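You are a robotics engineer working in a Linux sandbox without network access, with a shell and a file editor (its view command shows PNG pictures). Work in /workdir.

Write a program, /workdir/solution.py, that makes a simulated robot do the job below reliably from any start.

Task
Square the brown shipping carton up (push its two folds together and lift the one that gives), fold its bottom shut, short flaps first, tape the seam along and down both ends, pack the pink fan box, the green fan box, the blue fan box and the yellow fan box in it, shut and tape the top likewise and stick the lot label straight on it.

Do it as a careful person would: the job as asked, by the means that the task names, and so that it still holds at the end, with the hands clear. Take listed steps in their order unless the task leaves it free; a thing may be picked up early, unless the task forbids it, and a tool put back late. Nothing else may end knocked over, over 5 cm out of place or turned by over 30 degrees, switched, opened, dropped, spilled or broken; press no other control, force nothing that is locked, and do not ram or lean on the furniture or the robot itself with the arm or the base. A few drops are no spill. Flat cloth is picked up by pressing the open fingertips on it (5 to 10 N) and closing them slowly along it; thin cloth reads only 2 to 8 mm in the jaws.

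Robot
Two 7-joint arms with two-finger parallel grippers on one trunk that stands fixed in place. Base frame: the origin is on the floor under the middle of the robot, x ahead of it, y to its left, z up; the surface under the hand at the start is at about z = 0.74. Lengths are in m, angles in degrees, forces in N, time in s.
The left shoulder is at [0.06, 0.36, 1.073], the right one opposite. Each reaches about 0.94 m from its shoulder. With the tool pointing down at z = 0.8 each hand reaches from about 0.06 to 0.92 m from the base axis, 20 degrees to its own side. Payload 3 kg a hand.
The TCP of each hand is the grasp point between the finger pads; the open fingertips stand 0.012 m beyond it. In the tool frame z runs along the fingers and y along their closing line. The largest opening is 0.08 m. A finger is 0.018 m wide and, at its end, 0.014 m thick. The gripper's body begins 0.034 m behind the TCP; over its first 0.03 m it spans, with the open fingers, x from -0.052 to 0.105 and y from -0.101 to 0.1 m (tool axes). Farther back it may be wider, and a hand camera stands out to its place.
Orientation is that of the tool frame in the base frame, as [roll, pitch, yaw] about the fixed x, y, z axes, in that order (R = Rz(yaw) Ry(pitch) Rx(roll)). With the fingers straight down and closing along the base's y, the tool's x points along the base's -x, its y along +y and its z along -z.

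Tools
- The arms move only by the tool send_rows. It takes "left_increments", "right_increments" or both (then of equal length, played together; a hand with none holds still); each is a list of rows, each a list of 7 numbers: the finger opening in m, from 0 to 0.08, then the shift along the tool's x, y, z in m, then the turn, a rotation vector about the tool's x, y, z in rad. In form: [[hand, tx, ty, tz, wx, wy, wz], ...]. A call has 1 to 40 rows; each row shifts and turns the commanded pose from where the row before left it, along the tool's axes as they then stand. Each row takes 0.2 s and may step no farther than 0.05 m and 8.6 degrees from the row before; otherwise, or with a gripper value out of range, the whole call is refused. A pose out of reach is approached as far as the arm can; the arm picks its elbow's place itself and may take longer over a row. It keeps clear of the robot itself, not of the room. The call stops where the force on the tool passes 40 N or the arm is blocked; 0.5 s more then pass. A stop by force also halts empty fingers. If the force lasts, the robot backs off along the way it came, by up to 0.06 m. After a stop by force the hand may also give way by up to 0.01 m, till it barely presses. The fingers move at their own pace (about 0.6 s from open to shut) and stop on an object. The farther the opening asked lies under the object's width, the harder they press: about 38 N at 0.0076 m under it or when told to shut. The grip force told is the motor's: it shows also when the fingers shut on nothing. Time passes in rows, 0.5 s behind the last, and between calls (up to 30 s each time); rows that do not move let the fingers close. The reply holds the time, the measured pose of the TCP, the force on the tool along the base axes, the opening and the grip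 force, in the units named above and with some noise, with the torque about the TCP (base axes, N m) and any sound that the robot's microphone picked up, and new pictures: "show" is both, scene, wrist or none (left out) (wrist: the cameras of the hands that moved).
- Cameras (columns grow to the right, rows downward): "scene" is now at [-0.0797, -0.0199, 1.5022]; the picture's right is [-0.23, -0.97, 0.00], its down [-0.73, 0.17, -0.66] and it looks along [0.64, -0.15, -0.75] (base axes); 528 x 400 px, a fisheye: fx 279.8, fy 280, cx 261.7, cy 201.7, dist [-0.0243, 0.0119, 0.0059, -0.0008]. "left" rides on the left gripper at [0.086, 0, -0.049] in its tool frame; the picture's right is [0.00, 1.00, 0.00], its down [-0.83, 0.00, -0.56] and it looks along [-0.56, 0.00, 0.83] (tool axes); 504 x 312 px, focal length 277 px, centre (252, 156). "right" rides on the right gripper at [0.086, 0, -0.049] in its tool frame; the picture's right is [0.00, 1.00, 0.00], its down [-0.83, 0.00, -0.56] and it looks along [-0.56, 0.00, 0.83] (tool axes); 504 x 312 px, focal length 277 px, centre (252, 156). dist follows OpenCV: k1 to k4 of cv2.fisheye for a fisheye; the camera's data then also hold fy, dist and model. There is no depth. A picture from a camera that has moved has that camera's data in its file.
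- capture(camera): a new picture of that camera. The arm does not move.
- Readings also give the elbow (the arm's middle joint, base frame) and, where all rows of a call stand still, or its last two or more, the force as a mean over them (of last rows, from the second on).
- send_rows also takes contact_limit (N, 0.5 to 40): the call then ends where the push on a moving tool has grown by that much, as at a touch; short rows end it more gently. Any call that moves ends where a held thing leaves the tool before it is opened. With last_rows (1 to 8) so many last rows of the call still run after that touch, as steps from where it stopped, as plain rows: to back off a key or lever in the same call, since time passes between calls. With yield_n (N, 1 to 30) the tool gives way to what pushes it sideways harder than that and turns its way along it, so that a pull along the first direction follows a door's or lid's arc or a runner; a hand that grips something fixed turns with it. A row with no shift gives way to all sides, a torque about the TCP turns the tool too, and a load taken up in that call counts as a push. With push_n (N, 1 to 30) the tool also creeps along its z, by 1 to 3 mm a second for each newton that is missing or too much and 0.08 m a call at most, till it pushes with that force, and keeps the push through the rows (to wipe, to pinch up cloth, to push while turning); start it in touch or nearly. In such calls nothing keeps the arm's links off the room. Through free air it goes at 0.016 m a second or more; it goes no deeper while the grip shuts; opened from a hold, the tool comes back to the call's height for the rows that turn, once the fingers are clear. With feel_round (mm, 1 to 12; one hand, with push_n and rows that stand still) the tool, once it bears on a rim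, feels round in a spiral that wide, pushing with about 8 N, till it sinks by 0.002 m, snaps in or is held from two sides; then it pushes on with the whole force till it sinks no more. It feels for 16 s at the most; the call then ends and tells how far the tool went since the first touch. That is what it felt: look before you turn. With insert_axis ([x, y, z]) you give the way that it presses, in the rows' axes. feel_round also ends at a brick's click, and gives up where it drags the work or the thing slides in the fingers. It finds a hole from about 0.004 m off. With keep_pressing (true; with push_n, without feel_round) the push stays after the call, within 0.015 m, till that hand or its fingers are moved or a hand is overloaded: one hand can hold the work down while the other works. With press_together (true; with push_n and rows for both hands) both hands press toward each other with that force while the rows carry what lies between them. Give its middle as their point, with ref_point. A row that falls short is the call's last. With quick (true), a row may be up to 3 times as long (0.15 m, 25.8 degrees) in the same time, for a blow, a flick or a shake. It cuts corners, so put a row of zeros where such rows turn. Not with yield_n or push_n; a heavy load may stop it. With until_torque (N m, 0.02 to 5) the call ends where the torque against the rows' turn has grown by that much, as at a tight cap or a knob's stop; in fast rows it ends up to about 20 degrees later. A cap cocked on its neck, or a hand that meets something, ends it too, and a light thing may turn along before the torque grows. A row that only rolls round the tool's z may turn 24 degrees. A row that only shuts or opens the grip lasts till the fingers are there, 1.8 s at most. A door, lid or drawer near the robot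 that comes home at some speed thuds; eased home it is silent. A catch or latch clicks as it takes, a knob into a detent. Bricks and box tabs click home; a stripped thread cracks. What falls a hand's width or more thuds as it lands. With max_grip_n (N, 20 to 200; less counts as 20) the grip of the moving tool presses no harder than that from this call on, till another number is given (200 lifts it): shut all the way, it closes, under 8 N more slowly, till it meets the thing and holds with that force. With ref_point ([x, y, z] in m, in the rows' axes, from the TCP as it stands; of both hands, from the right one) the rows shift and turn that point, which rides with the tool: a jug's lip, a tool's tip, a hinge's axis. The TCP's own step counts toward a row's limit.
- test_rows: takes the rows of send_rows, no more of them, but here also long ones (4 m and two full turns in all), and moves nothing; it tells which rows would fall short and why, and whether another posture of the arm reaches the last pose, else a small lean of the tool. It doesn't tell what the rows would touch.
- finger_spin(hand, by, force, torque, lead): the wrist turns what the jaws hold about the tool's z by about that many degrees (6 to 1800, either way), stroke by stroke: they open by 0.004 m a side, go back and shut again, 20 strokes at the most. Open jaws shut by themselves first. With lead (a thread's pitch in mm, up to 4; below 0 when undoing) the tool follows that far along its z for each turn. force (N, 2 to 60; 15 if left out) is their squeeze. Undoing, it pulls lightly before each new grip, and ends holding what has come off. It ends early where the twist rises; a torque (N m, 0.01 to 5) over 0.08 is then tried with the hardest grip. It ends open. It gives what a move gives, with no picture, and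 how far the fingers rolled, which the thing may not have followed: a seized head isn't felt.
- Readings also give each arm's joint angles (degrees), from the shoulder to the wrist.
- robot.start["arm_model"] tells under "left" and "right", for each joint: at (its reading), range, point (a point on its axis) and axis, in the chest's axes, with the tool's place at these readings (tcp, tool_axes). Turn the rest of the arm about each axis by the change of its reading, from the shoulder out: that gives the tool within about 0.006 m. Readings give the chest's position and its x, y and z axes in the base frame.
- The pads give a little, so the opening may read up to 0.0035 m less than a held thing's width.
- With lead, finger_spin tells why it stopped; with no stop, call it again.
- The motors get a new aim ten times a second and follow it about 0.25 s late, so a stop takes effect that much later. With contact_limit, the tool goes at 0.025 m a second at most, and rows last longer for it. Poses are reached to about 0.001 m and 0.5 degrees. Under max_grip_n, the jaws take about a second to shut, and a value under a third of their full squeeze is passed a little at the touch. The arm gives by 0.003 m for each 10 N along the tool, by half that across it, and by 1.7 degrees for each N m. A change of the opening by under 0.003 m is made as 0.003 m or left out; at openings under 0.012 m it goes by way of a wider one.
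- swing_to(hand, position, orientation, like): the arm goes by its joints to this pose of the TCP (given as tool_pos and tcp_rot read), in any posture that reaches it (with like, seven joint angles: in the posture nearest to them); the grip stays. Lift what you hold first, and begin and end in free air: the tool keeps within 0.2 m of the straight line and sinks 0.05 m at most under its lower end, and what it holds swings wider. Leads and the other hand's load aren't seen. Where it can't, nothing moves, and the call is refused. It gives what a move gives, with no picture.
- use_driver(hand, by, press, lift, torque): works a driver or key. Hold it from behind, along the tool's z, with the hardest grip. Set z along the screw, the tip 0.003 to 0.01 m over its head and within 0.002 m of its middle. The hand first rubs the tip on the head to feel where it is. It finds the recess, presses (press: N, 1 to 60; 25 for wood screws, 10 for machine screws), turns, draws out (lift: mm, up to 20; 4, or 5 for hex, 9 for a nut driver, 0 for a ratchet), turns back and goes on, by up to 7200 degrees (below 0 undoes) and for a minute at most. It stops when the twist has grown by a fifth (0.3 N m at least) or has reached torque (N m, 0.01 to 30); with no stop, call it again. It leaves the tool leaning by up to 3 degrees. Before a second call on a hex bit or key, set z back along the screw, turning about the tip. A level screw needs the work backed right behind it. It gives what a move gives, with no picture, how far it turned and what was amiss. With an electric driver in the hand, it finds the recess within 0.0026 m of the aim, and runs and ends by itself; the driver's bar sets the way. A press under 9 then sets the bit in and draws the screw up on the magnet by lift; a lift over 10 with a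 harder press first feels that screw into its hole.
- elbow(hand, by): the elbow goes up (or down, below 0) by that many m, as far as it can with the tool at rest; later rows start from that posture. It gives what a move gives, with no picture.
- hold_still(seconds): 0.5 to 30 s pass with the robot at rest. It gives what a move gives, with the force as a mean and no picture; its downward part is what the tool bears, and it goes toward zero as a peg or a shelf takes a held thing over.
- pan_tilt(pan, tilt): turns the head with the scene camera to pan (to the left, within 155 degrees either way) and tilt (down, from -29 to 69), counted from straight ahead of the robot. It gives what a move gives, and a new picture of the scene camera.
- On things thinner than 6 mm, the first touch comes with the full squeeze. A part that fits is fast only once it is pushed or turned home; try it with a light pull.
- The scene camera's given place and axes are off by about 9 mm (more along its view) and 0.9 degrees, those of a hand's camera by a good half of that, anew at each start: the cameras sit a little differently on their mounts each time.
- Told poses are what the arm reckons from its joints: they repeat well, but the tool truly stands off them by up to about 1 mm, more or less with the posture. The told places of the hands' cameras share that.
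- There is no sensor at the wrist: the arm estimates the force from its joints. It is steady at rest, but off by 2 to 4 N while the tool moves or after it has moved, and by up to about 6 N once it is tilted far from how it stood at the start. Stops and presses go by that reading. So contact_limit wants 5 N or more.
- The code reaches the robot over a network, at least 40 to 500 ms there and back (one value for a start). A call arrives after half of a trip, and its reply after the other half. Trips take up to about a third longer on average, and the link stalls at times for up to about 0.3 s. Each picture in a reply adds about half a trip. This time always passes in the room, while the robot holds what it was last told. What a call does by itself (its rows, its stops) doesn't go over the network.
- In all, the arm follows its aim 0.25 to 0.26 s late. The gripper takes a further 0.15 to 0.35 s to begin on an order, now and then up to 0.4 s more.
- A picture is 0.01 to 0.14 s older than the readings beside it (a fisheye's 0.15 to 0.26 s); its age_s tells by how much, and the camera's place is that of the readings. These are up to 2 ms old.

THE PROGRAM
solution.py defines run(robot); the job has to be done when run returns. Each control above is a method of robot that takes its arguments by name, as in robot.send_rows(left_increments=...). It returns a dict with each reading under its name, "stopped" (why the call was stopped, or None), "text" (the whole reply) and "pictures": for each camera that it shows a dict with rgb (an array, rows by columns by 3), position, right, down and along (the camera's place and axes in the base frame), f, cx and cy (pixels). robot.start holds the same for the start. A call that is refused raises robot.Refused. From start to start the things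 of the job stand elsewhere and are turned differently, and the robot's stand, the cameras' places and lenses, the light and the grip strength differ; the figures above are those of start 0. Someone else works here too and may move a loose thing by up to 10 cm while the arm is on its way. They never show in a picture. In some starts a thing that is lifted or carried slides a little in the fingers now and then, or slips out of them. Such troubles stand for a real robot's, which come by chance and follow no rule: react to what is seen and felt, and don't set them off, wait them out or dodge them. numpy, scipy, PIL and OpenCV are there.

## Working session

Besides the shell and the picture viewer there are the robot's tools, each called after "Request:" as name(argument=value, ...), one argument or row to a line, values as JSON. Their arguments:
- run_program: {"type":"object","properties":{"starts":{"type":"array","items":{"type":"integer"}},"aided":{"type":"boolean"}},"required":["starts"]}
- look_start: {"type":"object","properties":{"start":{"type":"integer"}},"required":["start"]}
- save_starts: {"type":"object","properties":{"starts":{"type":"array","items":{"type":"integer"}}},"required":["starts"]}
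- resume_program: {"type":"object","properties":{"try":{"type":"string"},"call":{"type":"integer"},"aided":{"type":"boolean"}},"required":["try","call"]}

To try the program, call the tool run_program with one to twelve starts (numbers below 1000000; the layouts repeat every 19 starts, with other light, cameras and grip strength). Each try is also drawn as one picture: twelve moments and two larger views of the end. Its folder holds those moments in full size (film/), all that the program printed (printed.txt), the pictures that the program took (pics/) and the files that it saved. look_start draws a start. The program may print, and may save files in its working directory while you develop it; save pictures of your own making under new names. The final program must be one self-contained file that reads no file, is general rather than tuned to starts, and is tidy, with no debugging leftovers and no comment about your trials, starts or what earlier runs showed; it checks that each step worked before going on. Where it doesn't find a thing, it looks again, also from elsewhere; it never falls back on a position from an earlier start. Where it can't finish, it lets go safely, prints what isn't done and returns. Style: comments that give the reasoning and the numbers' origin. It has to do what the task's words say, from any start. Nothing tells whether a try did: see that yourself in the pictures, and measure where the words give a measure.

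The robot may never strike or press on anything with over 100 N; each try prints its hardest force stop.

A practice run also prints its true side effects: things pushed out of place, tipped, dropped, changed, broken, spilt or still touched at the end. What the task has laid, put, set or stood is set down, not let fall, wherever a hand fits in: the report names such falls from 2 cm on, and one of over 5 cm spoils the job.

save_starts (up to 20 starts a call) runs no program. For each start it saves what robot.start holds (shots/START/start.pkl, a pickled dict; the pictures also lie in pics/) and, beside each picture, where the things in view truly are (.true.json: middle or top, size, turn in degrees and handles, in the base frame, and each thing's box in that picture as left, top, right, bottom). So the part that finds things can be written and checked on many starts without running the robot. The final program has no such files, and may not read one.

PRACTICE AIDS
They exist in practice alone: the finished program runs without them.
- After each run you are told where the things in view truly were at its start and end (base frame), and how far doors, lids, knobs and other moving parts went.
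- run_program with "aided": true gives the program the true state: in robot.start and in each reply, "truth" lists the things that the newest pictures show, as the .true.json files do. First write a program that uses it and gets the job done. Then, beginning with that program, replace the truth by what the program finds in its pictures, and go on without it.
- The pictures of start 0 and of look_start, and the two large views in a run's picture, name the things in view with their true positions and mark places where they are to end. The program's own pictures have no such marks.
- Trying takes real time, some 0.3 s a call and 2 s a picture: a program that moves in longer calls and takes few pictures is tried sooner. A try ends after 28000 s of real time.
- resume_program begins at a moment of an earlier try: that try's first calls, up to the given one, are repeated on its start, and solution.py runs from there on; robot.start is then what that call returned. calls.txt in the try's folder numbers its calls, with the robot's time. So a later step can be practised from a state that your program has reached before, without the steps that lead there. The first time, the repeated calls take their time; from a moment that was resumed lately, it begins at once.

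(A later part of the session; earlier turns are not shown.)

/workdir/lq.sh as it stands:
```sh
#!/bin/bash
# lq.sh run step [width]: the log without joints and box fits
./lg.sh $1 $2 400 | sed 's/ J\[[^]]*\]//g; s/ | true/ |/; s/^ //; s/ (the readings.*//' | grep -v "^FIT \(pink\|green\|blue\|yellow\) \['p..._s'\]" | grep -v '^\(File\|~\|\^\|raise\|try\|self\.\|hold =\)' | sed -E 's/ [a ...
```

```bash
cd /workdir; sed -n 1,390p src/g_job.py
```

```text
# ---------------------------------------------------------------- the job

OPEN, FOLDED, SHUT = (0, 0, 0, 0), (88, 50, 88, 50), (90, 90, 90, 90)
# For each box in turn: the end it goes to, where it is set down, and where its inner side is then pushed to.
PLACES = ((-1, 0.027, 0.07), (1, 0.027, 0.07), (-1, 0.027, 0.024), (1, 0.022, None))
# Each hand sees its half of the table from three sides: the point looked at, and the headings.
VIEWS = {"left": ((0.54, 0.08, TABLE), (-170, -80, 30)), "right": ((0.54, -0.35, TABLE), (170, 80, -30))}


def apart(spot, other):
    """How far two spots differ; a turn counts as the way of a point 0.1 out."""
    return np.linalg.norm((spot - other)[:2]) + 0.1 * abs(math.radians(wrap(spot[2] - other[2])))


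def aligned(spot, like):
    """The spot of a thing that looks the same from both ends, with the heading nearer to that of another."""
    return np.append(spot[:2], like[2] + wrap(spot[2] - like[2], 180))


def within_reach(hand, pose):
    """A pose in free air, drawn towards the shoulder till the arm reaches it at ease."""
    inward = heading(bearing(SHOULDER[hand] - pose.position))
    poses = [pose.moved(inward * distance) for distance in np.arange(0, 0.25, 0.02)]
    return next((near for near in poses if posture(hand, near.position, near.R)[1] >= MARGIN), pose)


def joints_for(hand, pose, wrist=None):
    """The best posture for a pose, or the one whose last joint is nearest to an angle."""
    options = [joints for joints, _ in postures(hand, pose.position, pose.R)]
    if not options:
        raise Trouble(f"the {hand} arm cannot reach {pose.position.round(2)}")
    return options[0] if wrist is None else min(options, key=lambda joints: abs(joints[6] - wrist))


def both(make, *keys):
    """The two hands' paths through the poses `make(side, *key)`."""
    return {hand: [make(side, *key) for key in keys] for hand, side in SIDE.items()}


def found(thing, share=0.5):
    """A rightly placed shape finds edges under 0.7 to 1 of its outline, a wrong one under far less."""
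    return thing.match > share and thing.evidence >= 12


class Job:
    def __init__(self, robot):
        self.rig = Rig(robot)
        self.table = self.carton = self.gun = self.label = self.leaflet = self.work = None  # spots
        self.boxes = {}  # the spots of the fan boxes that are still on the table
        self.stance, self.skew, self.flaps = None, 0, OPEN  # the flat carton has no stance
        self.pictures = []  # those of the latest look
        self.gun_home, self.gun_out, self.hold = None, False, NOMINAL_HOLD  # it is out from being lifted till it is back home
        self.label_on = "feeder"  # then "hand", then "carton"
        self.put_back = None  # how to get rid of what a hand holds, should trouble come

    # ------------------------------------------------------------ getting about

    def glide(self, step=0.04, **poses):
        """Straight through free air; an arm that winds itself up to a joint's end on the way swings the rest."""
        try:
            self.rig.move(**poses, step=step)
        except FellShort:
            for hand, pose in poses.items():
                self.rig.swing(hand, pose, joints_for(hand, pose))

    def rise(self, *hands, to=CLEAR_Z):
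        low = {hand: within_reach(hand, self.rig.aim[hand].raised(to)) for hand in hands if self.rig.aim[hand].position[2] < to - 0.005}
        if low:
            self.glide(**low)

    def fly(self, over=CLEAR_Z, wrist=None, **paths):
        """Up to a height, through free air and down to the start of each hand's path, and along it."""
        self.rise(*paths, to=over)
        for hand, path in paths.items():
            pose = path if isinstance(path, Pose) else path[0]
            self.rig.swing(hand, within_reach(hand, pose.raised(max(over, pose.position[2]))), joints_for(hand, pose, wrist))
        self.rig.move(**paths)

    def park(self, *hands):
        away = {hand: PARK[hand] for hand in hands if np.linalg.norm(self.rig.aim[hand].position - PARK[hand].position) > 0.005}
        if away:
            self.fly(**away)

    def let_go(self):
        """After trouble the hands draw back along their fingers, put back what they hold and go to their parking places."""
        rig = self.rig
        for hand in HANDS:
            with contextlib.suppress(Trouble):
                pose = rig.aim[hand] = rig.pose(hand).opened(rig.aim[hand].opening)
                if pose.position[2] < CLEAR_Z - 0.005:
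                    rig.move(**{hand: pose.moved(Z * 0.01 - pose.R[:, 2] * 0.03)}, step=0.01, loose=True)
        if self.put_back:
            with contextlib.suppress(Dropped):
                self.put_back()
            self.put_back = None
        for hand in HANDS:
            with contextlib.suppress(Trouble):
                self.park(hand)

    # ------------------------------------------------------------ looking

    def outlooks(self):
        """Pictures of the table from one place after another, for as long as they are asked for."""
        self.park(*HANDS)
        yield self.rig.picture("scene")
        for hand, (target, yaws) in VIEWS.items():
            for yaw in yaws:
                self.fly(**{hand: gaze(np.array(target), yaw, 0.48)})
                yield self.rig.picture(hand)
            self.park(hand)

    def locate(self, what, finder, pictures=()):
        """Searches the whole table for a thing, in the given pictures and then in new ones."""
        for picture in itertools.chain(pictures, self.outlooks()):
            with contextlib.suppress(Trouble):
                thing = finder(picture, self.table)
                fit([thing], [picture])
                if found(thing):
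                    self.park(*HANDS)
                    return thing
        raise Trouble(f"{what} was not found")

    def locate_box(self, colour, pictures=()):
        return self.locate(f"the {colour} fan box", partial(find_box, colour), pictures)

    def refit(self, thing, *cameras, steps=(0.02, 0.02, 10), variants=((),)):
        """Fits a thing to new pictures. Someone may have moved it by 0.1 m, so the search starts all round."""
        self.pictures = [self.rig.picture(name) for name in cameras]
        shifts = (0, -0.04, 0.04, -0.08, 0.08)
        guesses = [(*shifted(thing.spot, along, left), *more) for along in shifts for left in shifts for more in variants]
        search(thing, self.pictures, guesses, steps)
        fit([thing], self.pictures)
        return found(thing)

    def survey(self):
        """Finds everything, and learns how the cameras sit on their mounts from seeing it all from many sides."""
        self.rig.call("pan_tilt", pan=-12, tilt=48)
        pictures = list(self.outlooks())
        self.table = find_table(pictures[0])
        carton = self.locate("the flat carton", find_flat_carton, pictures)
        gun, label = self.locate("the tape gun", find_gun, pictures), self.locate("the label", find_label, pictures)
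        boxes = [self.locate_box(colour, pictures) for colour in BOX_COLOURS]
        if crease_side(carton.spot, pictures[:1]) < 0:
            carton.values[2] += 180
        fit([carton, gun, label, *boxes], pictures, (0.03, 0.02, 0.008, 0.004), list(self.rig.cameras.values()))
        self.table = find_table(pictures[0])
        leaflet = find_leaflet(pictures[0], self.table)
        fit([leaflet], pictures[:1])
        self.carton, self.gun, self.label, self.leaflet = carton.spot, gun.spot, label.spot, leaflet.spot
        self.carton[2] = 85 + wrap(self.carton[2] - 85)
        self.boxes, self.gun_home = {box.colour: box.spot for box in boxes}, self.gun

    def carton_shape(self):
        if self.stance is None:
            return lying("card", FLAT_CARTON, self.carton)
        return made_up(self.stance, self.carton, self.flaps, self.skew)

    def measure(self):
        """Looks at the carton with the head and from beyond both ends, and takes its spot, skew and flaps from that."""
        flat = self.stance is None
        for turn in (0, -30, 30):
            carton = self.carton_shape()
            seen_as = (*self.carton[:2], (85 if flat else self.carton[2]) + turn)
            views = {hand: within_reach(hand, watching(side, seen_as, 0.8 if flat else 0.87)) for hand, side in SIDE.items()}
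            self.fly(left=views["left"].opened(0 if self.label_on == "hand" else 0.08), right=views["right"])
            steps = (0.02, 0.02, 10) if flat else (0.02, 0.02, 10, 0 if self.stance.shut else 8, 20, 20, 20, 20)
            skews = [(skew,) for skew in (0, 25, 50, 70, 85)] if self.stance == TUBE else [()]  # it may have sunk back
            if self.refit(carton, "scene", *HANDS, steps=steps, variants=skews):
                break
        else:
            if not flat:
                raise Trouble("the carton does not stand as it should")
            carton = self.locate("the flat carton", find_flat_carton)
        self.carton = aligned(carton.spot, self.carton)
        if not flat:
            self.skew, self.flaps = carton.values[3], np.minimum(carton.values[4:], 90)

    def confirm(self):
        """A last look before the hands touch the carton."""
        carton = self.carton_shape()
        carton.spread[3:] = 1
        if not (self.refit(carton, "scene") or self.refit(carton, "scene", *HANDS)) or apart(carton.spot, self.carton) > 0.02:
            raise Trouble("the carton is not where it was")

    # ------------------------------------------------------------ making room

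    def fixed_blocks(self):
        """What has to stay where it is."""
        return feeder_blocks(self.label) + leaflet_blocks(self.leaflet) + gun_blocks(self.gun)

    def blocks_around(self, colour):
        """All that lies on the table but one box."""
        others = [box_block(spot) for other, spot in self.boxes.items() if other != colour]
        return self.fixed_blocks() + others + [carton_block(self.carton, self.stance)]

    def pick_box(self, colour, choose):
        """Grips a fan box as `choose(spot)` says, looking at it from above and again just before the fingers go round it."""
        rig = self.rig
        for _ in range(6):
            grip = choose(self.boxes[colour])
            self.fly(left=on_box(self.boxes[colour], grip).raised(0.9))
            for z in (0.9, 0.815):
                spot = self.boxes[colour]
                rig.move(left=[on_box(spot, grip).raised(rig.aim["left"].position[2]), on_box(spot, grip).raised(z)])
                box = lying(colour, FAN_BOX, spot)
                seen = self.refit(box, "left")
                self.boxes[colour] = aligned((box if seen else self.locate_box(colour)).spot, spot)
                if not seen or apart(self.boxes[colour], spot) > 0.012:
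                    break
            else:
                pose = on_box(self.boxes[colour], grip)
                with contextlib.suppress(Touched):
                    rig.move(left=[pose.raised(0.81), pose], step=0.005, contact_limit=10)
                    if 0.033 < rig.grip("left", 0, 20) < 0.049:  # the box is 0.045 wide, or 0.038 on its side
                        self.put_back = partial(self.return_box, self.boxes[colour], grip)
                        return grip
                    rig.grip("left", pose.opening)
        raise Trouble(f"the {colour} fan box could not be picked up")

    def carry_box(self, pose):
        """Takes the box to a pose, level with it or higher, and turning the way that the wrist's last joint allows."""
        rig = self.rig
        height = max(pose.position[2], rig.aim["left"].position[2])
        upward = [rig.aim["left"].raised(0.87)] if rig.aim["left"].position[2] < 0.87 else []
        rig.move(left=[*upward, within_reach("left", rig.aim["left"].raised(height))], step=0.02)
        start, over = rig.aim["left"], within_reach("left", pose.raised(height))
        change = joints_for("left", pose) - rig.joints("left")
        middle = between(start, over, 0.5)._replace(R=rot(Z, (change[6] - change[0] - change[2]) / 2) @ start.R)
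        rig.move(left=[way.opened(0) for way in (middle, over, pose)], step=0.03)
        if rig.opening("left") < 0.03:
            raise Dropped("the box has slipped out")

    def set_box_down(self, spot, grip):
        pose = on_box(spot, grip)
        self.carry_box(pose.raised(0.87))
        self.rig.move(left=pose.opened(0).raised(0.83))
        with contextlib.suppress(Touched):  # a box that has slid in the fingers meets the table sooner
            self.rig.move(left=pose.opened(0), step=0.005, contact_limit=8)
        self.rig.grip("left", pose.opening)
        self.put_back = None
        self.rise("left")

    def return_box(self, spot, grip):
        """From anywhere, the carton included."""
        if self.rig.opening("left") > 0.03:
            self.rise("left", to=1.0)
            self.set_box_down(spot, grip)

    def slide_box(self, colour):
        """Draws a box out of a tight place with a fingertip on its top."""
        pose, shift = plan_slide(self.boxes[colour], self.table, self.blocks_around(colour))
        self.fly(left=[pose.raised(0.9), pose.moved(Z * 0.02)])
        self.rig.move(left=[pose, pose.moved(shift), pose.moved(shift + Z * 0.02)], step=0.005)

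    def move_box(self, colour, taken):
        """Works towards a box lying clear of the spheres `taken`, where it is easy to pick up for packing."""
        blocks, goals = self.blocks_around(colour), []

        def choose(spot):
            grip = plan_grip(spot, OTHER_GRIPS, blocks)
            goals.append(plan_box_place(spot, grip, taken, self.table, blocks))
            return grip

        try:
            grip = self.pick_box(colour, choose)
            self.set_box_down(goals[-1], grip)
        except NoRoom:
            self.slide_box(colour)
        except Dropped:  # it is then looked for with the others
            self.put_back = None

    def locate_boxes(self):
        self.park(*HANDS)
        scene = self.rig.picture("scene")
        self.boxes = {colour: self.locate_box(colour, [scene]).spot for colour in self.boxes}

    def clear_away(self, *uses):
        """Moves the boxes that are in the way of some uses of space, beginning with the outermost."""
        taken = np.concatenate([filled(use)[0] for use in uses])
        for _ in range(9):
            self.locate_boxes()
            in_the_way = [colour for colour, spot in self.boxes.items() if gap(taken, [box_block(spot)]) < ROOM]
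            if not in_the_way:
                return
            self.move_box(max(in_the_way, key=lambda colour: self.boxes[colour][1]), taken)
        raise Trouble("the fan boxes could not be cleared away")

    def drag(self, goal, top, offset=(0, 0)):
        """Slides the carton to a spot, with both hands pressing on it down to a height."""
        def hands(*shares, z=top):
            return {hand: [dragging(hand, drag_points(self.carton, goal, share, offset)[hand] + Z * z) for share in shares] for hand in HANDS}

        self.fly(**hands(0, z=top + 0.025))
        self.confirm()
        self.rig.move(**hands(0), step=0.004)
        self.rig.move(**hands(*np.linspace(0, 1, 2 + int(abs(goal[2] - self.carton[2]) / 5))[1:]), step=0.008)
        self.rig.move(**hands(1, z=top + 0.025), step=0.01)
        self.carton = goal
        self.measure()

    def make_room(self):
        """Chooses where to work, clears that of boxes and brings the flat carton to where it can be squared up."""
        blocks = self.fixed_blocks()
        self.work = plan_work(self.table, self.label, blocks)
        for _ in range(5):
            goal = plan_squaring(self.carton, self.work, self.table, blocks)
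            way = [goal] if apart(goal, self.carton) < 0.008 else plan_drag(self.carton, goal, self.table, blocks)
            swept = [flat_rims(a + (b - a) * share) for a, b in zip(way, way[1:]) for share in np.linspace(0.2, 1, 5)]
            self.clear_away(*swept, *squaring_uses(goal, self.work), *work_uses(self.work))
            if len(way) == 1:
                return
            # The fingers are sent 0.003 to 0.007 into the card, which the arms' give makes 9 to 19 N.
            self.drag(way[1], 0.7455, plan_press(*way[:2], self.table))
        raise Trouble("the flat carton could not be brought to a free place")

    # ------------------------------------------------------------ squaring and turning

    def square_up(self):
        """The creases spring back by some 45 degrees, so the walls are bent to 135, or farther if that was too little."""
        if self.stance is None:
            self.make_room()
        bend = 135
        for _ in range(4):
            if self.stance and self.skew < 5:
                return
            self.raise_fold(bend)
            if self.skew < 20:
                bend = min(155, bend + self.skew)
        raise Trouble("the carton does not stay square")

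    def raise_fold(self, bend):
        """Pushes the two folds together and lifts the right one, which gives; a leaning tube is taken up where it stands."""
        rig, start, flat = self.rig, 0, self.carton
        if self.stance:
            start = 90 - self.skew
            flat = shifted(self.carton, END_WALL / 2 * cosd(start) - lower_wall(start))

        def folds(*keys):
            return both(raising, *[(flat, *key) for key in keys])

        self.fly(**folds((start, -0.014, 0.1), (start, -0.012, 0.025)))
        self.confirm()
        rig.move(**folds((start, -0.008)), step=0.005)
        self.carton, self.stance, self.skew = shifted(flat, lower_wall(RAISED)), TUBE, 0
        # 0.009 of squeeze from each side is about 23 N, enough to start the buckling; less holds the fold later.
        rig.move(**folds((start, np.interp(start, (10, 25, 76), (0.009, 0.004, 0)))), step=0.002)
        way = ((4, 0.009), (10, 0.009), (15, 0.006), (25, 0.004), (40, 0.003), (50, 0.002), (60, 0.002), (RAISED, 0.002),
               (76, 0), (82, 0), (90, 0), (102, 0))
        rig.move(**folds(*[key for key in way if key[0] > start]), step=0.004)
        rig.move(left=[raising(1, flat, 102, -out, up) for out, up in ((0.02, 0.01), (0.05, 0.1), (0.13, 0.25))], step=0.02)
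        rig.move(right=[leaning_over(flat, a) for a in np.linspace(102, bend, 6)], step=0.005)
        rig.wait(6)
        rig.move(right=[leaning_over(flat, a, 0.1775) for a in np.linspace(bend, 90, 6)] + [leaning_over(flat, 80, 0.2145)], step=0.006)
        self.measure()

    def turn(self, turn):
        """Takes the carton between the hands by its end walls and turns its near side up."""
        if self.stance == turn.after:
            return
        rig, start, goal = self.rig, self.carton, landing(turn, self.work)
        self.clear_away(*turn_uses(turn, start, goal, turn.tilt), *work_uses(self.work))
        first, last = turn_grips(turn, start, goal)

        def high(point, z=TURN_Z):
            return np.append(point[:2], z)

        self.fly(**both(at_end, (high(first, CLEAR_Z), start[2], -90, 0.19), (high(first), start[2], -90, 0.15), (first, start[2], -90, 0.14)))
        self.confirm()
        rig.move(**both(at_end, (first, start[2], -90, 0.131)), step=0.005)
        free = rig.force("left") - rig.force("right")
        # Each hand is sent 0.006 into its wall, which the arms' give makes about 13 N.
        rig.move(**both(at_end, (first, start[2], -90, 0.1175)), step=0.003)
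        if (rig.force("left") - rig.force("right") - free) @ heading(start[2]) / 2 < 6:
            raise Trouble("the hands did not feel the carton between them")
        rig.move(**both(at_end, (first + Z * 0.02, start[2], -90, 0.1175)), step=0.01)
        turning = [(high(first + (last - first) * share), start[2] + (goal[2] - start[2]) * share, 90 * share - 90, 0.1175)
                   for share in np.linspace(0, 1, 19)]
        try:
            rig.move(**both(at_end, *turning, (last + Z * 0.035, goal[2], 0, 0.1175)), step=0.02)
        except Trouble:  # it is set down as it stood before the hands let go
            rig.move(**both(at_end, turning[0], (first, start[2], -90, 0.1175)), step=0.01)
            raise
        rig.move(**both(at_end, *[(last + Z * 0.035 * (1 - share), goal[2], 0, 0.1175, 6 + (turn.tilt - 6) * min(1, share * 1.15))
                                  for share in np.linspace(0, 1, 13)[1:]]), step=0.003)
        rig.move(**both(at_end, (last, goal[2], 0, 0.13, turn.tilt)), step=0.004)
        self.carton, self.stance, self.flaps = goal, turn.after, OPEN
        rig.move(**both(at_end, (last, goal[2], 0, 0.145, turn.tilt), (high(last, 1.0), goal[2], 0, 0.16, turn.tilt),
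                        (high(last, CLEAR_Z), goal[2], 0, 0.2, 30)))
```

```bash
cd /workdir; sed -n 391,780p src/g_job.py
```

```text
        self.measure()

    # ------------------------------------------------------------ flaps

    def fold_short_flaps(self):
        """A flap springs back by about 49 degrees, so each is held at 136, deep in the empty carton."""
        def keys(*pairs):
            return both(on_short_flap, *[(self.carton, *pair) for pair in pairs])

        self.fly(**keys((-0.02, 0.17), (-0.015, 0.1)))
        self.confirm()
        self.rig.move(**keys((-0.015, 0.07), (0, 0.07), (0.025, 0.063), (0.045, 0.048), (0.057, 0.025), (0.06, 0.002)), step=0.008)
        deep = (0.06, -0.03), (0.05, -0.033), (0.042, -0.036), (0.036, -0.038)
        self.rig.move(**keys(*deep), step=0.004)
        self.rig.wait(12)
        self.rig.move(**keys(*deep[-2::-1], (0.06, 0.01)), step=0.006)
        self.rig.move(**keys((0.06, 0.06), (0.03, 0.15)))
        self.flaps = (85, 0, 85, 0)
        self.measure()
        if min(self.flaps[::2]) < 60:
            raise Trouble("a short flap has not stayed down")

    def long_flap_path(self, side, *keys):
        return [on_long_flap(side, self.carton, self.stance, *key) for key in keys]

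    def fly_over_long_flaps(self, angles):
        """Each hand comes from its own end to above its long flap, which stands at an angle."""
        poses = {hand: on_long_flap(SIDE[hand], self.carton, self.stance, angle, off=0.02) for hand, angle in zip(HANDS, angles)}
        self.fly(**{hand: pose.moved(Z * 0.16 + heading(self.carton[2]) * 0.12 * SIDE[hand]) for hand, pose in poses.items()})
        return {hand: [pose.moved(Z * 0.1), pose] for hand, pose in poses.items()}

    def release_long_flaps(self):
        """After a while under the fingers the flaps stay at about 50 degrees, low enough for one hand to press both."""
        self.rig.wait(10)
        _, e, f = axes(self.carton)
        self.rig.move(**{hand: [self.rig.aim[hand].moved(Z * 0.1 - f * 0.03 * side + e * out * side) for out in (0, 0.12)]
                         for hand, side in SIDE.items()}, step=0.015)
        self.flaps = FOLDED
        self.measure()
        if min(self.flaps[::2]) < 60 or min(self.flaps[1::2]) < 40:
            raise Trouble("the flaps have not stayed folded")

    def fold_long_flaps(self):
        for hand, descent in self.fly_over_long_flaps((0, 0)).items():
            self.rig.move(**{hand: descent})
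        keys = [(angle,) for angle in range(0, 61, 10)] + [(angle, 0.047) for angle in (66, 75, 84)]
        self.rig.move(**{hand: self.long_flap_path(side, *keys) for hand, side in SIDE.items()}, step=0.008)
        self.release_long_flaps()

    def fold_short_top_flaps(self):
        """The boxes leave no room to overbend the short flaps. So one finger of each hand holds its short flap down
        while the other draws the far long flap over both; that flap then keeps them down.
        """
        rig = self.rig

        def corners(*keys):
            return both(at_corner, *[(self.carton, *key) for key in keys])

        self.fly(**corners((-0.08, 0.2, 0.023, -25), (-0.03, 0.1, 0.023, -25), (-0.015, 0.05, 0.023, -25)))
        self.confirm()
        short = (0, 0.05), (0.02, 0.045), (0.024, 0.03), (0.024, 0.01), (0.024, -0.008)
        rig.move(**corners(*[(*pair, 0.023, -25) for pair in short]), step=0.005)
        rig.move(**corners(*[(0.024, -0.008, 0.023, -25 - 18 * min(1, 2 * share), 0.08 - 0.06 * share)
                             for share in np.linspace(0, 1, 16)[1:]]), loose=True)
        # The far finger, 0.034 from the near one's back, now stays put on its flap while the near one slips out.
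        height, across = 0.034 * sind(43) - 0.008, 0.034 * cosd(43) + 0.023
        rig.move(**corners(*[(0.024, height, across, -43 + 36 * min(1, 1.6 * share), 0.02 + 0.044 * share, True)
                             for share in np.linspace(0, 1, 13)[1:]]), loose=True)
        rig.move(**corners((0.024, 0.004, across - 0.003, -7, 0.064, True)), step=0.003, loose=True)
        rig.wait(6)
        away = (0.024, 0.03, 0.055), (0, 0.08, 0.06), (-0.05, 0.15, 0.05), (-0.08, 0.22, 0.05)
        rig.move(**corners(*[(*key, -7, 0.064, True) for key in away]), step=0.01, loose=True)
        self.flaps = (88, 0, 88, 49)
        self.measure()
        if min(self.flaps[::2]) < 60 or self.flaps[3] < 35:
            raise Trouble("the short flaps have not stayed down")

    def fold_long_top_flaps(self):
        """The right hand presses the far flap home and so holds the carton against the push on the near one."""
        rig, descents = self.rig, self.fly_over_long_flaps((0, 30))
        rig.move(right=descents["right"])
        rig.move(right=self.long_flap_path(-1, (35,), (50,), (60,), (66, 0.05), (75, 0.05), (85, 0.05), (90, 0.05, -0.006)), step=0.008)
        rig.move(left=descents["left"])
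        keys = [(angle,) for angle in range(0, 61, 10)] + [(angle, 0.047) for angle in (66, 75, 86)]
        rig.move(left=self.long_flap_path(1, *keys), step=0.008)
        self.release_long_flaps()

    # ------------------------------------------------------------ tape

    def sight_gun(self):
        """Brings the open fingers over the gun's handle, looking on the way down, and tells if the gun has stayed put."""
        rig = self.rig
        self.fly(right=pivoting(self.gun, NOMINAL_HOLD, 0).opened(0.05).raised(0.92))
        for z in (0.92, 0.815):
            spot = self.gun
            pose = pivoting(spot, NOMINAL_HOLD, 0).opened(0.05)
            rig.move(right=[pose.raised(rig.aim["right"].position[2]), pose.raised(z)])
            gun = lying("gun", GUN + Z * GUN_Z, spot)
            seen = self.refit(gun, "right", "scene")
            self.gun = (gun if seen else self.locate("the tape gun", find_gun)).spot
            if not seen or apart(self.gun, spot) > 0.012:
                return False
        return True

    def pick_gun(self):
        """Grips the handle loosely, lets the gun swing nose down in the jaws, and then grips it hard."""
        rig = self.rig
        self.park("right")
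        for _ in range(5):
            if not self.sight_gun():
                continue
            if not self.gun_out and apart(self.gun, self.gun_home) > 0.025:  # someone has given it a new place
                self.gun_home = self.gun
            pose = pivoting(self.gun, NOMINAL_HOLD, 0).opened(0.05)
            with contextlib.suppress(Touched, Dropped):
                rig.move(right=[pose.raised(0.81), pose], step=0.005, contact_limit=10)
                if 0.016 < rig.grip("right", 0, 20) < 0.028:  # the handle is 0.022 wide
                    self.gun_out = True
                    rig.move(right=[pivoting(self.gun, NOMINAL_HOLD, pitch) for pitch in np.linspace(0, NOMINAL_HOLD[0], 16)[1:]], step=0.012)
                    if rig.grip("right", 0) > 0.016:
                        self.hold, self.put_back = NOMINAL_HOLD, self.withdraw_gun
                        return
            rig.grip("right", 0.05)
        raise Trouble("the tape gun could not be picked up")

    def measure_hold(self):
        """The gun may have slid in the jaws, so the left camera sees how it sits."""
        rig = self.rig
        rig.move(right=gun_approach(self.carton, self.stance, self.hold)[0], step=0.025)
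        self.fly(left=watching(1, self.carton))
        before = dict(rig.aim)
        rig.move(**SHOWING, step=0.03)
        gun, pictures = carried("gun", GUN, rig.pose("right"), gun_holding, self.hold, (6, 0.006, 0.004)), [rig.picture("left")]
        rig.move(**before, step=0.03)
        search(gun, pictures, [(self.hold[0] + turn, *self.hold[1:]) for turn in range(-20, 21, 5)], (3, 0.006, 0))
        fit([gun], pictures, (0.008, 0.005, 0.003))
        if not found(gun, 0.3):  # the tape and the roller are left out of its shape, and hide part of it from here
            raise Trouble("the tape gun does not sit in the hand as it should")
        self.hold = gun.values

    def return_gun(self):
        """Stands the gun on its nose at its place and lets it swing down flat in the loose jaws."""
        rig, hold = self.rig, self.hold
        upright = pivoting(self.gun_home, hold, hold[0])
        rig.move(right=[within_reach("right", upright.moved(Z * 0.1)), upright.moved(Z * 0.035)], step=0.03)
        with contextlib.suppress(Touched):  # a gun that has drooped meets the table sooner
            rig.move(right=upright.moved(Z * 0.002), step=0.004, contact_limit=10)
        rig.grip("right", 0, 20)
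        rig.move(right=[pivoting(self.gun_home, hold, pitch) for pitch in np.linspace(hold[0], 0, 16)[1:]], step=0.012, loose=True)
        rig.grip("right", 0.05)
        self.gun, self.gun_out, self.put_back = self.gun_home, False, None
        self.rise("right")

    def withdraw_gun(self):
        """From anywhere: the left hand gets out of the way, and the gun, which hangs 0.27 under its hand, goes home high up."""
        if self.rig.opening("right") > 0.016:
            if self.rig.aim["left"].position[2] < 1.05:
                with contextlib.suppress(Trouble):
                    self.release_carton()
            self.fly(right=within_reach("right", pivoting(self.gun_home, self.hold, self.hold[0]).raised(1.3)), over=1.3)
            self.return_gun()

    def hold_carton(self, along):
        """The left hand swings in, since rows would wind its shoulder up to a limit. It takes the flaps wide and then turns.

        With its last joint near -175 the wrist bulges away from the gun.
        """
        holder = partial(holding, self.carton, self.stance, along=along)
        self.fly(left=holder(0.075, yaw=50), over=TABLE, wrist=-175)
        self.rig.move(left=[holder(-0.008, yaw=50), holder(-0.014)], step=0.005, turn=3)

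    def release_carton(self):
        self.rig.move(left=self.rig.aim["left"].moved(Z * 0.035), step=0.02)
        self.glide(left=standing_by(self.carton, self.stance), step=0.02)

    def start_strip(self, spot, held_at):
        """The left hand holds the flaps and the carton while the roller sticks the tape on an end and climbs to the seam."""
        rig, held = self.rig, (spot, self.stance, self.hold)
        self.hold_carton(held_at)
        rig.move(right=rolling(*held, 0.17, -CLIMB[0][0], -83), step=0.008)
        for push in (7, 9, 11, 12.5, 14, 15.5):  # tape that sticks is heard coming off the roll
            rig.move(right=on_end(*held, *CLIMB[0], push), step=0.004)
            if "rip" in rig.readings["heard"]:
                break
        rig.move(right=up_the_end(*held), step=0.004)
        self.release_carton()

    def tape_from_left(self):
        """Up the left end and along the seam; lifting the gun then tears the tape on its blade."""
        rig, gun = self.rig, partial(rolling, self.carton, self.stance, self.hold)
        rig.move(right=gun_approach(self.carton, self.stance, self.hold), step=0.03)
        self.start_strip(self.carton, -0.075)
        way = np.linspace((0.085, STEEP), (-0.114, -55), 10)[1:]
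        rig.move(right=[gun(along, ON_SEAM, pitch, 90, 5.8) for along, pitch in way], step=0.008)
        rig.move(right=gun(-0.17, 0.08, -55), step=0.008)
        self.flaps = SHUT

    def tape_from_right(self):
        """Up the right end and lapped over the first strip."""
        rig, turning = self.rig, gun_turning(self.carton, self.stance, self.hold)
        turned = shifted(self.carton, 0, 0, 180)
        gun = partial(rolling, turned, self.stance, self.hold)
        rig.move(right=[*turning, gun(0.18, 0, -80)], step=0.02)
        self.start_strip(turned, 0.06)
        rig.move(right=gun(0.085, 0.1, STEEP), step=0.008)
        rig.move(right=turning[::-1], step=0.02)

    def tape(self):
        """Tapes till nothing is bare. The tape should run 0.06 down the ends; if it twice has not, 0.04 will do."""
        for leg in (0.06, 0.06, 0.04, 0.04):
            bare = bare_parts(self.carton, LEVELS[self.stance][2], leg, self.pictures)
            if not bare and not self.gun_out:
                return
            self.pick_gun()
            self.rig.move(right=self.rig.aim["right"].moved(Z * 0.06), step=0.015)
            self.measure_hold()
            self.fly(left=standing_by(self.carton, self.stance), wrist=-175)
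            if bare - {"right end"}:
                self.tape_from_left()
            if "right end" in bare:
                self.tape_from_right()
            self.measure_hold()
            self.return_gun()
            self.measure()
        raise Trouble("the tape does not stick")

    # ------------------------------------------------------------ packing

    def packed(self):
        """The colours that the left hand sees inside the carton, from above it."""
        self.fly(left=inside(self.carton, 1.02, 0, opening=0.08))
        picture = self.rig.picture("left")
        floor = grid(self.carton, np.arange(-0.115, 0.116, 0.005), np.arange(-0.08, 0.081, 0.005), 0.785)
        # A box's top covers 230 of these points; print and shadows take up to half of them.
        return [colour for colour in BOX_COLOURS if picture.sample(picture.mask(colour) * picture.clear, floor).sum() > 40]

    def pack(self, colour):
        """The first two boxes go to the ends, the others between them."""
        if colour not in self.boxes:
            return
        for _ in range(6):
            self.locate_boxes()
            try:
                grip = self.pick_box(colour, lambda spot: plan_grip(spot, PACKING_GRIPS, self.blocks_around(colour)))
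                self.lay_in(colour, grip, *PLACES[-len(self.boxes)])
            except NoRoom:
                self.move_box(colour, rims(self.carton_shape().quads()))
                continue
            except Dropped:  # it may still have fallen into the carton
                self.put_back = None
            if colour in self.packed():
                del self.boxes[colour]
                return self.measure()
        raise Trouble(f"the {colour} fan box could not be packed")

    def lay_in(self, colour, grip, side, along, pushed_to):
        rig = self.rig

        def at(z, along, roll=0, opening=0.0, across=0.027):
            return inside(self.carton, z, side * along, across, side * roll, opening)

        self.carry_box(at(0.99, 0.014, 13))
        box = carried(colour, FAN_BOX, rig.pose("left"), box_holding, (grip[1], grip[3], 0), (0.01, 0.005, 8))
        fit([box], [rig.picture("left")])
        # Box and hand share the 0.17 between the long walls only if it is held 0.009 to 0.045 beyond its middle.
        if found(box) and not (0.011 < box.values[0] < 0.043 and abs(box.values[2]) < 12):
            return self.put_back()
        # The hand's body is nearly as long as the carton, so it gets off the middle only by leaning.
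        rig.move(left=at(0.84, 0.014, 13), step=0.012)
        with contextlib.suppress(Touched):
            rig.move(left=[at(0.825, along, 13), at(0.783, along, 13)], step=0.005, contact_limit=10)
        rig.grip("left", 0.058)
        self.put_back = None
        rig.move(left=[at(0.815, along - 0.005, 13, 0.058), at(0.83, 0, 0, 0.058)], step=0.008)
        if pushed_to:  # the fingers go down shut beside the box and push it by opening
            opening = min(0.08, 2 * pushed_to)
            shift = pushed_to - 0.002 - opening / 2
            rig.grip("left", 0)
            with contextlib.suppress(Touched):
                rig.move(left=[at(0.82, -0.012), at(0.777, -0.012, across=0.024)], step=0.005, contact_limit=10)
                rig.move(left=[at(0.777, shift * share - 0.012, 0, opening * share, 0.024) for share in (*np.linspace(0.1, 1, 10), 1, 1)], loose=True)
            rig.move(left=at(0.8, shift - 0.018, 0, opening - 0.01), step=0.01, loose=True)
        rig.move(left=at(1.0, 0, 0, None), step=0.03)

    # ------------------------------------------------------------ the label

    def sight_label(self):
        """Looks at the label from where the left hand is, and tells if it lies where it was thought to."""
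        spot, label = self.label, lying("white", LABEL, self.label)
        seen = self.refit(label, "left", "scene")
        self.label = aligned((label if seen else self.locate("the label", find_label)).spot, spot)
        return seen and apart(self.label, spot) < 0.012

    def peel_label(self):
        """Slides the carton aside if need be, pinches the label's loose end and peels it off the feeder."""
        rig = self.rig
        for _ in range(4):
            self.fly(left=gaze(np.append(self.label[:2], LABEL_Z), self.label[2], 0.34, 15))
            if not self.sight_label():
                continue
            goal = plan_labelling(self.carton, self.label, self.table, self.fixed_blocks())
            if goal is not self.carton:
                self.drag(goal, LEVELS[UPRIGHT][2] - 0.003)
            self.park("right")
            before = peeling(self.label, -0.035, 0.04)
            self.fly(left=[before.moved(Z * 0.12), before.moved(Z * 0.03)])
            if self.sight_label():
                break
        else:
            raise Trouble("the label does not stay in its place")
        rig.move(left=[peeling(self.label, pulled, 0.04) for pulled in (-0.035, 0)], step=0.005, contact_limit=10)
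        rig.grip("left", 0)
        rig.move(left=[peeling(self.label, pulled) for pulled in (0.02, 0.06, 0.115)], step=0.004)
        rig.move(left=rig.aim["left"].moved(Z * 0.06 - heading(self.label[2]) * 0.03), step=0.01)
        self.park("left")
        left_behind = lying("white", LABEL, self.label)
        fit([left_behind], [rig.picture("scene")])
        if found(left_behind):
            raise Trouble("the label has stayed on the feeder")
        self.label_on = "hand"

    def lay_label(self):
        """The left hand lays the hanging end on and pays the label out; the right one holds that end down."""
        rig, lay, dab = self.rig, partial(laying, self.carton), partial(dabbing, self.carton)
        self.fly(left=lay(0, 0.181), right=dab(-0.1, 0.1))
        self.confirm()
        rig.move(left=lay(0, 0.096), step=0.02)
        # The fingertips stay 0.099, the label's free length, from where its end has come down.
        way = (-0.0105, 0.0874), (-0.001, 0.076), (0.007, 0.0655), (0.0145, 0.055), (0.021, 0.045), (0.026, 0.032), (0.031, 0.028)
        rig.move(left=[lay(*key) for key in way], step=0.004)
        rig.move(right=[dab(-0.08, 0.04), dab(-0.052, 0.012)], step=0.02)
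        rig.move(right=[dab(-0.052, -0.003), dab(-0.052, 0.005), dab(-0.03, 0.005), dab(-0.03, -0.003)], step=0.003)
        rig.grip("left", 0.014)
        self.label_on = "carton"
        rig.move(left=[lay(0.055, 0.028, 0.014), lay(0.09, 0.03, 0.014)], step=0.003)
        rig.move(left=lay(0.2, 0.15, 0.014))

    def stick_label(self):
        rig = self.rig
        if self.label_on == "feeder":
            self.peel_label()
        if self.label_on == "hand":
            self.lay_label()
        else:
            self.fly(right=dabbing(self.carton, -0.03, 0.03))
        for along in (-0.01, 0.01, 0.03, 0.045):
            rig.move(right=[rig.aim["right"].moved(Z * 0.015), *[dabbing(self.carton, along, z) for z in (0.012, -0.003)]], step=0.005)
        self.measure()
        label = lying("white", LABEL + Z * (LEVELS[UPRIGHT][2] - LABEL_Z), shifted(self.carton, 0, -LABEL_ACROSS))
        fit([label], self.pictures)
        if not found(label) or abs(label.spot[2] - self.carton[2]) > 5:
            raise Trouble("the label does not lie straight on the carton")

    def attempt(self, step):
        """Does a step; after trouble the hands let go, the carton is looked at anew and the step is begun again."""
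        for tries_left in (3, 2, 1, 0):
            try:
                if tries_left < 3 and self.carton is not None:
                    self.measure()
                return step()
            except Trouble as trouble:
                self.let_go()
                if not tries_left:
                    raise
                print(f"Trying again because {trouble}.")

    def steps(self):
        return [("look at the table", self.survey), ("square the carton up", self.square_up),
                ("stand it bottom up", partial(self.turn, TURNS[0])), ("fold the short bottom flaps", self.fold_short_flaps),
                ("fold the long bottom flaps", self.fold_long_flaps), ("tape the bottom", self.tape),
                ("lay it on its side", partial(self.turn, TURNS[1])), ("stand it upright", partial(self.turn, TURNS[2])),
                *[(f"pack the {colour} fan box", partial(self.pack, colour)) for colour in BOX_COLOURS],
                ("fold the short top flaps", self.fold_short_top_flaps), ("fold the long top flaps", self.fold_long_top_flaps),
                ("tape the top", self.tape), ("stick the label on", self.stick_label),
                ("clear the hands", partial(self.park, *HANDS))]


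def run(robot):
    job = Job(robot)
    steps = job.steps()
    for i, (_, step) in enumerate(steps):
        try:
            job.attempt(step)
        except Trouble as trouble:
            print(f"Stopped because {trouble}. Not done: " + "; ".join(name for name, _ in steps[i:]) + ".")
            return
```

```bash
cd /workdir; ls runs | tail -20; cat x6.py x8.py; cat lg.sh; ./lq.sh 087_start19 0 220 | tail -70
```

```text
076_start1
077_start1
078_start1
079_start1
080_start1
081_start1
082_start3
083_start1
084_start4
085_start19
085_start21
085_start24
085_start25
085_start26
085_start27
085_start32
085_start35
086_start19
087_start19
088_start27
def exp(job):
    rig=job.rig; job.pick_gun()
    rig.move(right=rig.aim["right"].moved(Z * 0.06), step=0.015)
    job.measure_hold(); job.fly(left=standing_by(job.carton, job.stance), wrist=-175)
    def sweep(spot):
        gun=partial(rolling,spot,job.stance,job.hold)
        rig.move(right=gun(0.17,-0.05,-83),step=0.008)
        for depth,al in ((0.05,11),(0.047,15)):
          for push in (6,8,10,12,14,17):
            LOG('TRY',depth,al,push)
            rig.move(right=gun(AT_WALL,-depth,-90+al-0.69*push,0,push),step=0.004)
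            if rig.readings.get('heard') and 'rip' in rig.readings['text']: break
          else: continue
          break
        rig.move(right=up_the_end(spot,job.stance,job.hold)[2:],step=0.004); job.release_carton()
    gun = partial(rolling, job.carton, job.stance, job.hold)
    rig.move(right=gun_approach(job.carton, job.stance, job.hold), step=0.03)
    job.hold_carton(-0.075); sweep(job.carton)
    way = np.linspace((0.085, STEEP), (-0.114, -55), 10)[1:]
    rig.move(right=[gun(along, ON_SEAM, pitch, 90, 5.8) for along, pitch in way], step=0.008)
    rig.move(right=gun(-0.17, 0.08, -55), step=0.008); job.flaps=SHUT
    job.start_strip=lambda spot,at:(job.hold_carton(at),sweep(spot))
    job.tape_from_right(); job.measure_hold(); job.return_gun(); job.measure()
def exp(job):
    rig=job.rig; job.pick_gun()
    rig.move(right=rig.aim["right"].moved(Z * 0.06), step=0.015)
    job.measure_hold(); job.fly(left=standing_by(job.carton, job.stance), wrist=-175)
    job.tape_from_left()
#!/bin/bash
# lg.sh run pattern-from [width]
sed -n "/^STEP $2/,\$p" /workdir/runs/$1/log.txt | grep -v 'fly>\|>fly' | sed 's/  */ /g; s/\[ /[/g; s/ \]/]/g; s/send_ //' | cut -c1-${3:-200}
STEP 0
327.8 sight_gun:1781 R [0.623 -0.74 0.92] F[0 0 1] o0.050 
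FIT gun ['p000_r', 'p001_s'] [0.7416 -0.7129 7.488] m0.93 n235 | [0.74, -0.712, 0.769] 7.0 0 
331.1 sight_gun:1781 R [0.624 -0.745 0.815] F[-1 1 1] o0.050 
FIT gun ['p002_r', 'p003_s'] [0.741 -0.7128 7.8951] m0.91 n124 | [0.74, -0.712, 0.769] 7.0 0 
334.4 exp:2150 R [0.624 -0.746 0.768] F[0 -1 1] o0.050 
336.6 exp:2152 R [0.624 -0.746 0.768] F[0 0 1] o0.022 G22 
338.2 hold_ exp:2152 L [0.599 -0.025 1.146] F[-1 -1 -2] o0.080 R [0.624 -0.746 0.768] F[-1 0 3] o0.022 
340.4 exp:2152 R [0.624 -0.746 0.768] F[0 0 1] o0.050 G0 
342.1 hold_ exp:2152 L [0.599 -0.025 1.146] F[-1 -1 -1] o0.080 R [0.624 -0.746 0.768] F[0 0 1] o0.050 
344.3 exp:2152 R [0.624 -0.746 0.768] F[-1 0 2] o0.022 G22 
345.9 hold_ exp:2152 L [0.599 -0.025 1.146] F[-1 -1 -1] o0.080 R [0.624 -0.746 0.768] F[-2 1 1] o0.022 
347.8 exp:2152 R [0.624 -0.746 0.768] F[-1 0 1] o0.022 G22 
349.4 hold_ exp:2152 L [0.599 -0.025 1.146] F[-1 -1 -1] o0.080 R [0.624 -0.746 0.768] F[-2 1 2] o0.022 
351.2 exp:2152 R [0.624 -0.746 0.768] F[-1 1 1] o0.022 G22 
352.8 hold_ exp:2152 L [0.599 -0.025 1.146] F[-1 -1 -2] o0.080 R [0.624 -0.746 0.768] F[0 0 2] o0.022 
354.6 exp:2152 R [0.624 -0.746 0.768] F[0 0 1] o0.022 G22 
356.2 hold_ exp:2152 L [0.599 -0.025 1.146] F[-1 -1 -1] o0.080 R [0.624 -0.746 0.768] F[1 -1 1] o0.022 
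358.1 exp:2152 R [0.624 -0.745 0.768] F[1 -1 0] o0.022 G11 
359.7 hold_ exp:2152 L [0.599 -0.025 1.146] F[-1 -1 -1] o0.080 R [0.624 -0.745 0.768] F[1 0 0] o0.022 
361.9 exp:2152 R [0.624 -0.745 0.768] F[1 0 0] o0.050 G0 
363.5 hold_ exp:2152 L [0.599 -0.025 1.146] F[-1 -1 -1] o0.080 R [0.624 -0.745 0.768] F[1 0 0] o0.050 
365.9 exp:2152 R [0.624 -0.745 0.768] F[1 1 2] o0.022 G22 
367.5 hold_ exp:2152 L [0.599 -0.025 1.146] F[-1 -1 -2] o0.080 R [0.624 -0.745 0.768] F[1 0 2] o0.022 
369.4 exp:2152 R [0.624 -0.745 0.768] F[2 0 1] o0.022 G22 
371.0 hold_ exp:2152 L [0.599 -0.025 1.146] F[-1 -1 -1] o0.080 R [0.624 -0.745 0.768] F[0 0 1] o0.022 
373.2 exp:2152 R [0.624 -0.745 0.768] F[1 0 1] o0.050 G0 
374.8 hold_ exp:2152 L [0.599 -0.025 1.146] F[-1 -1 -1] o0.080 R [0.624 -0.745 0.768] F[1 0 1] o0.050 
377.2 glide:1357 R [0.625 -0.746 1.1] F[0 1 -1] o0.050 
380.2 pan_t exp:2153 
```

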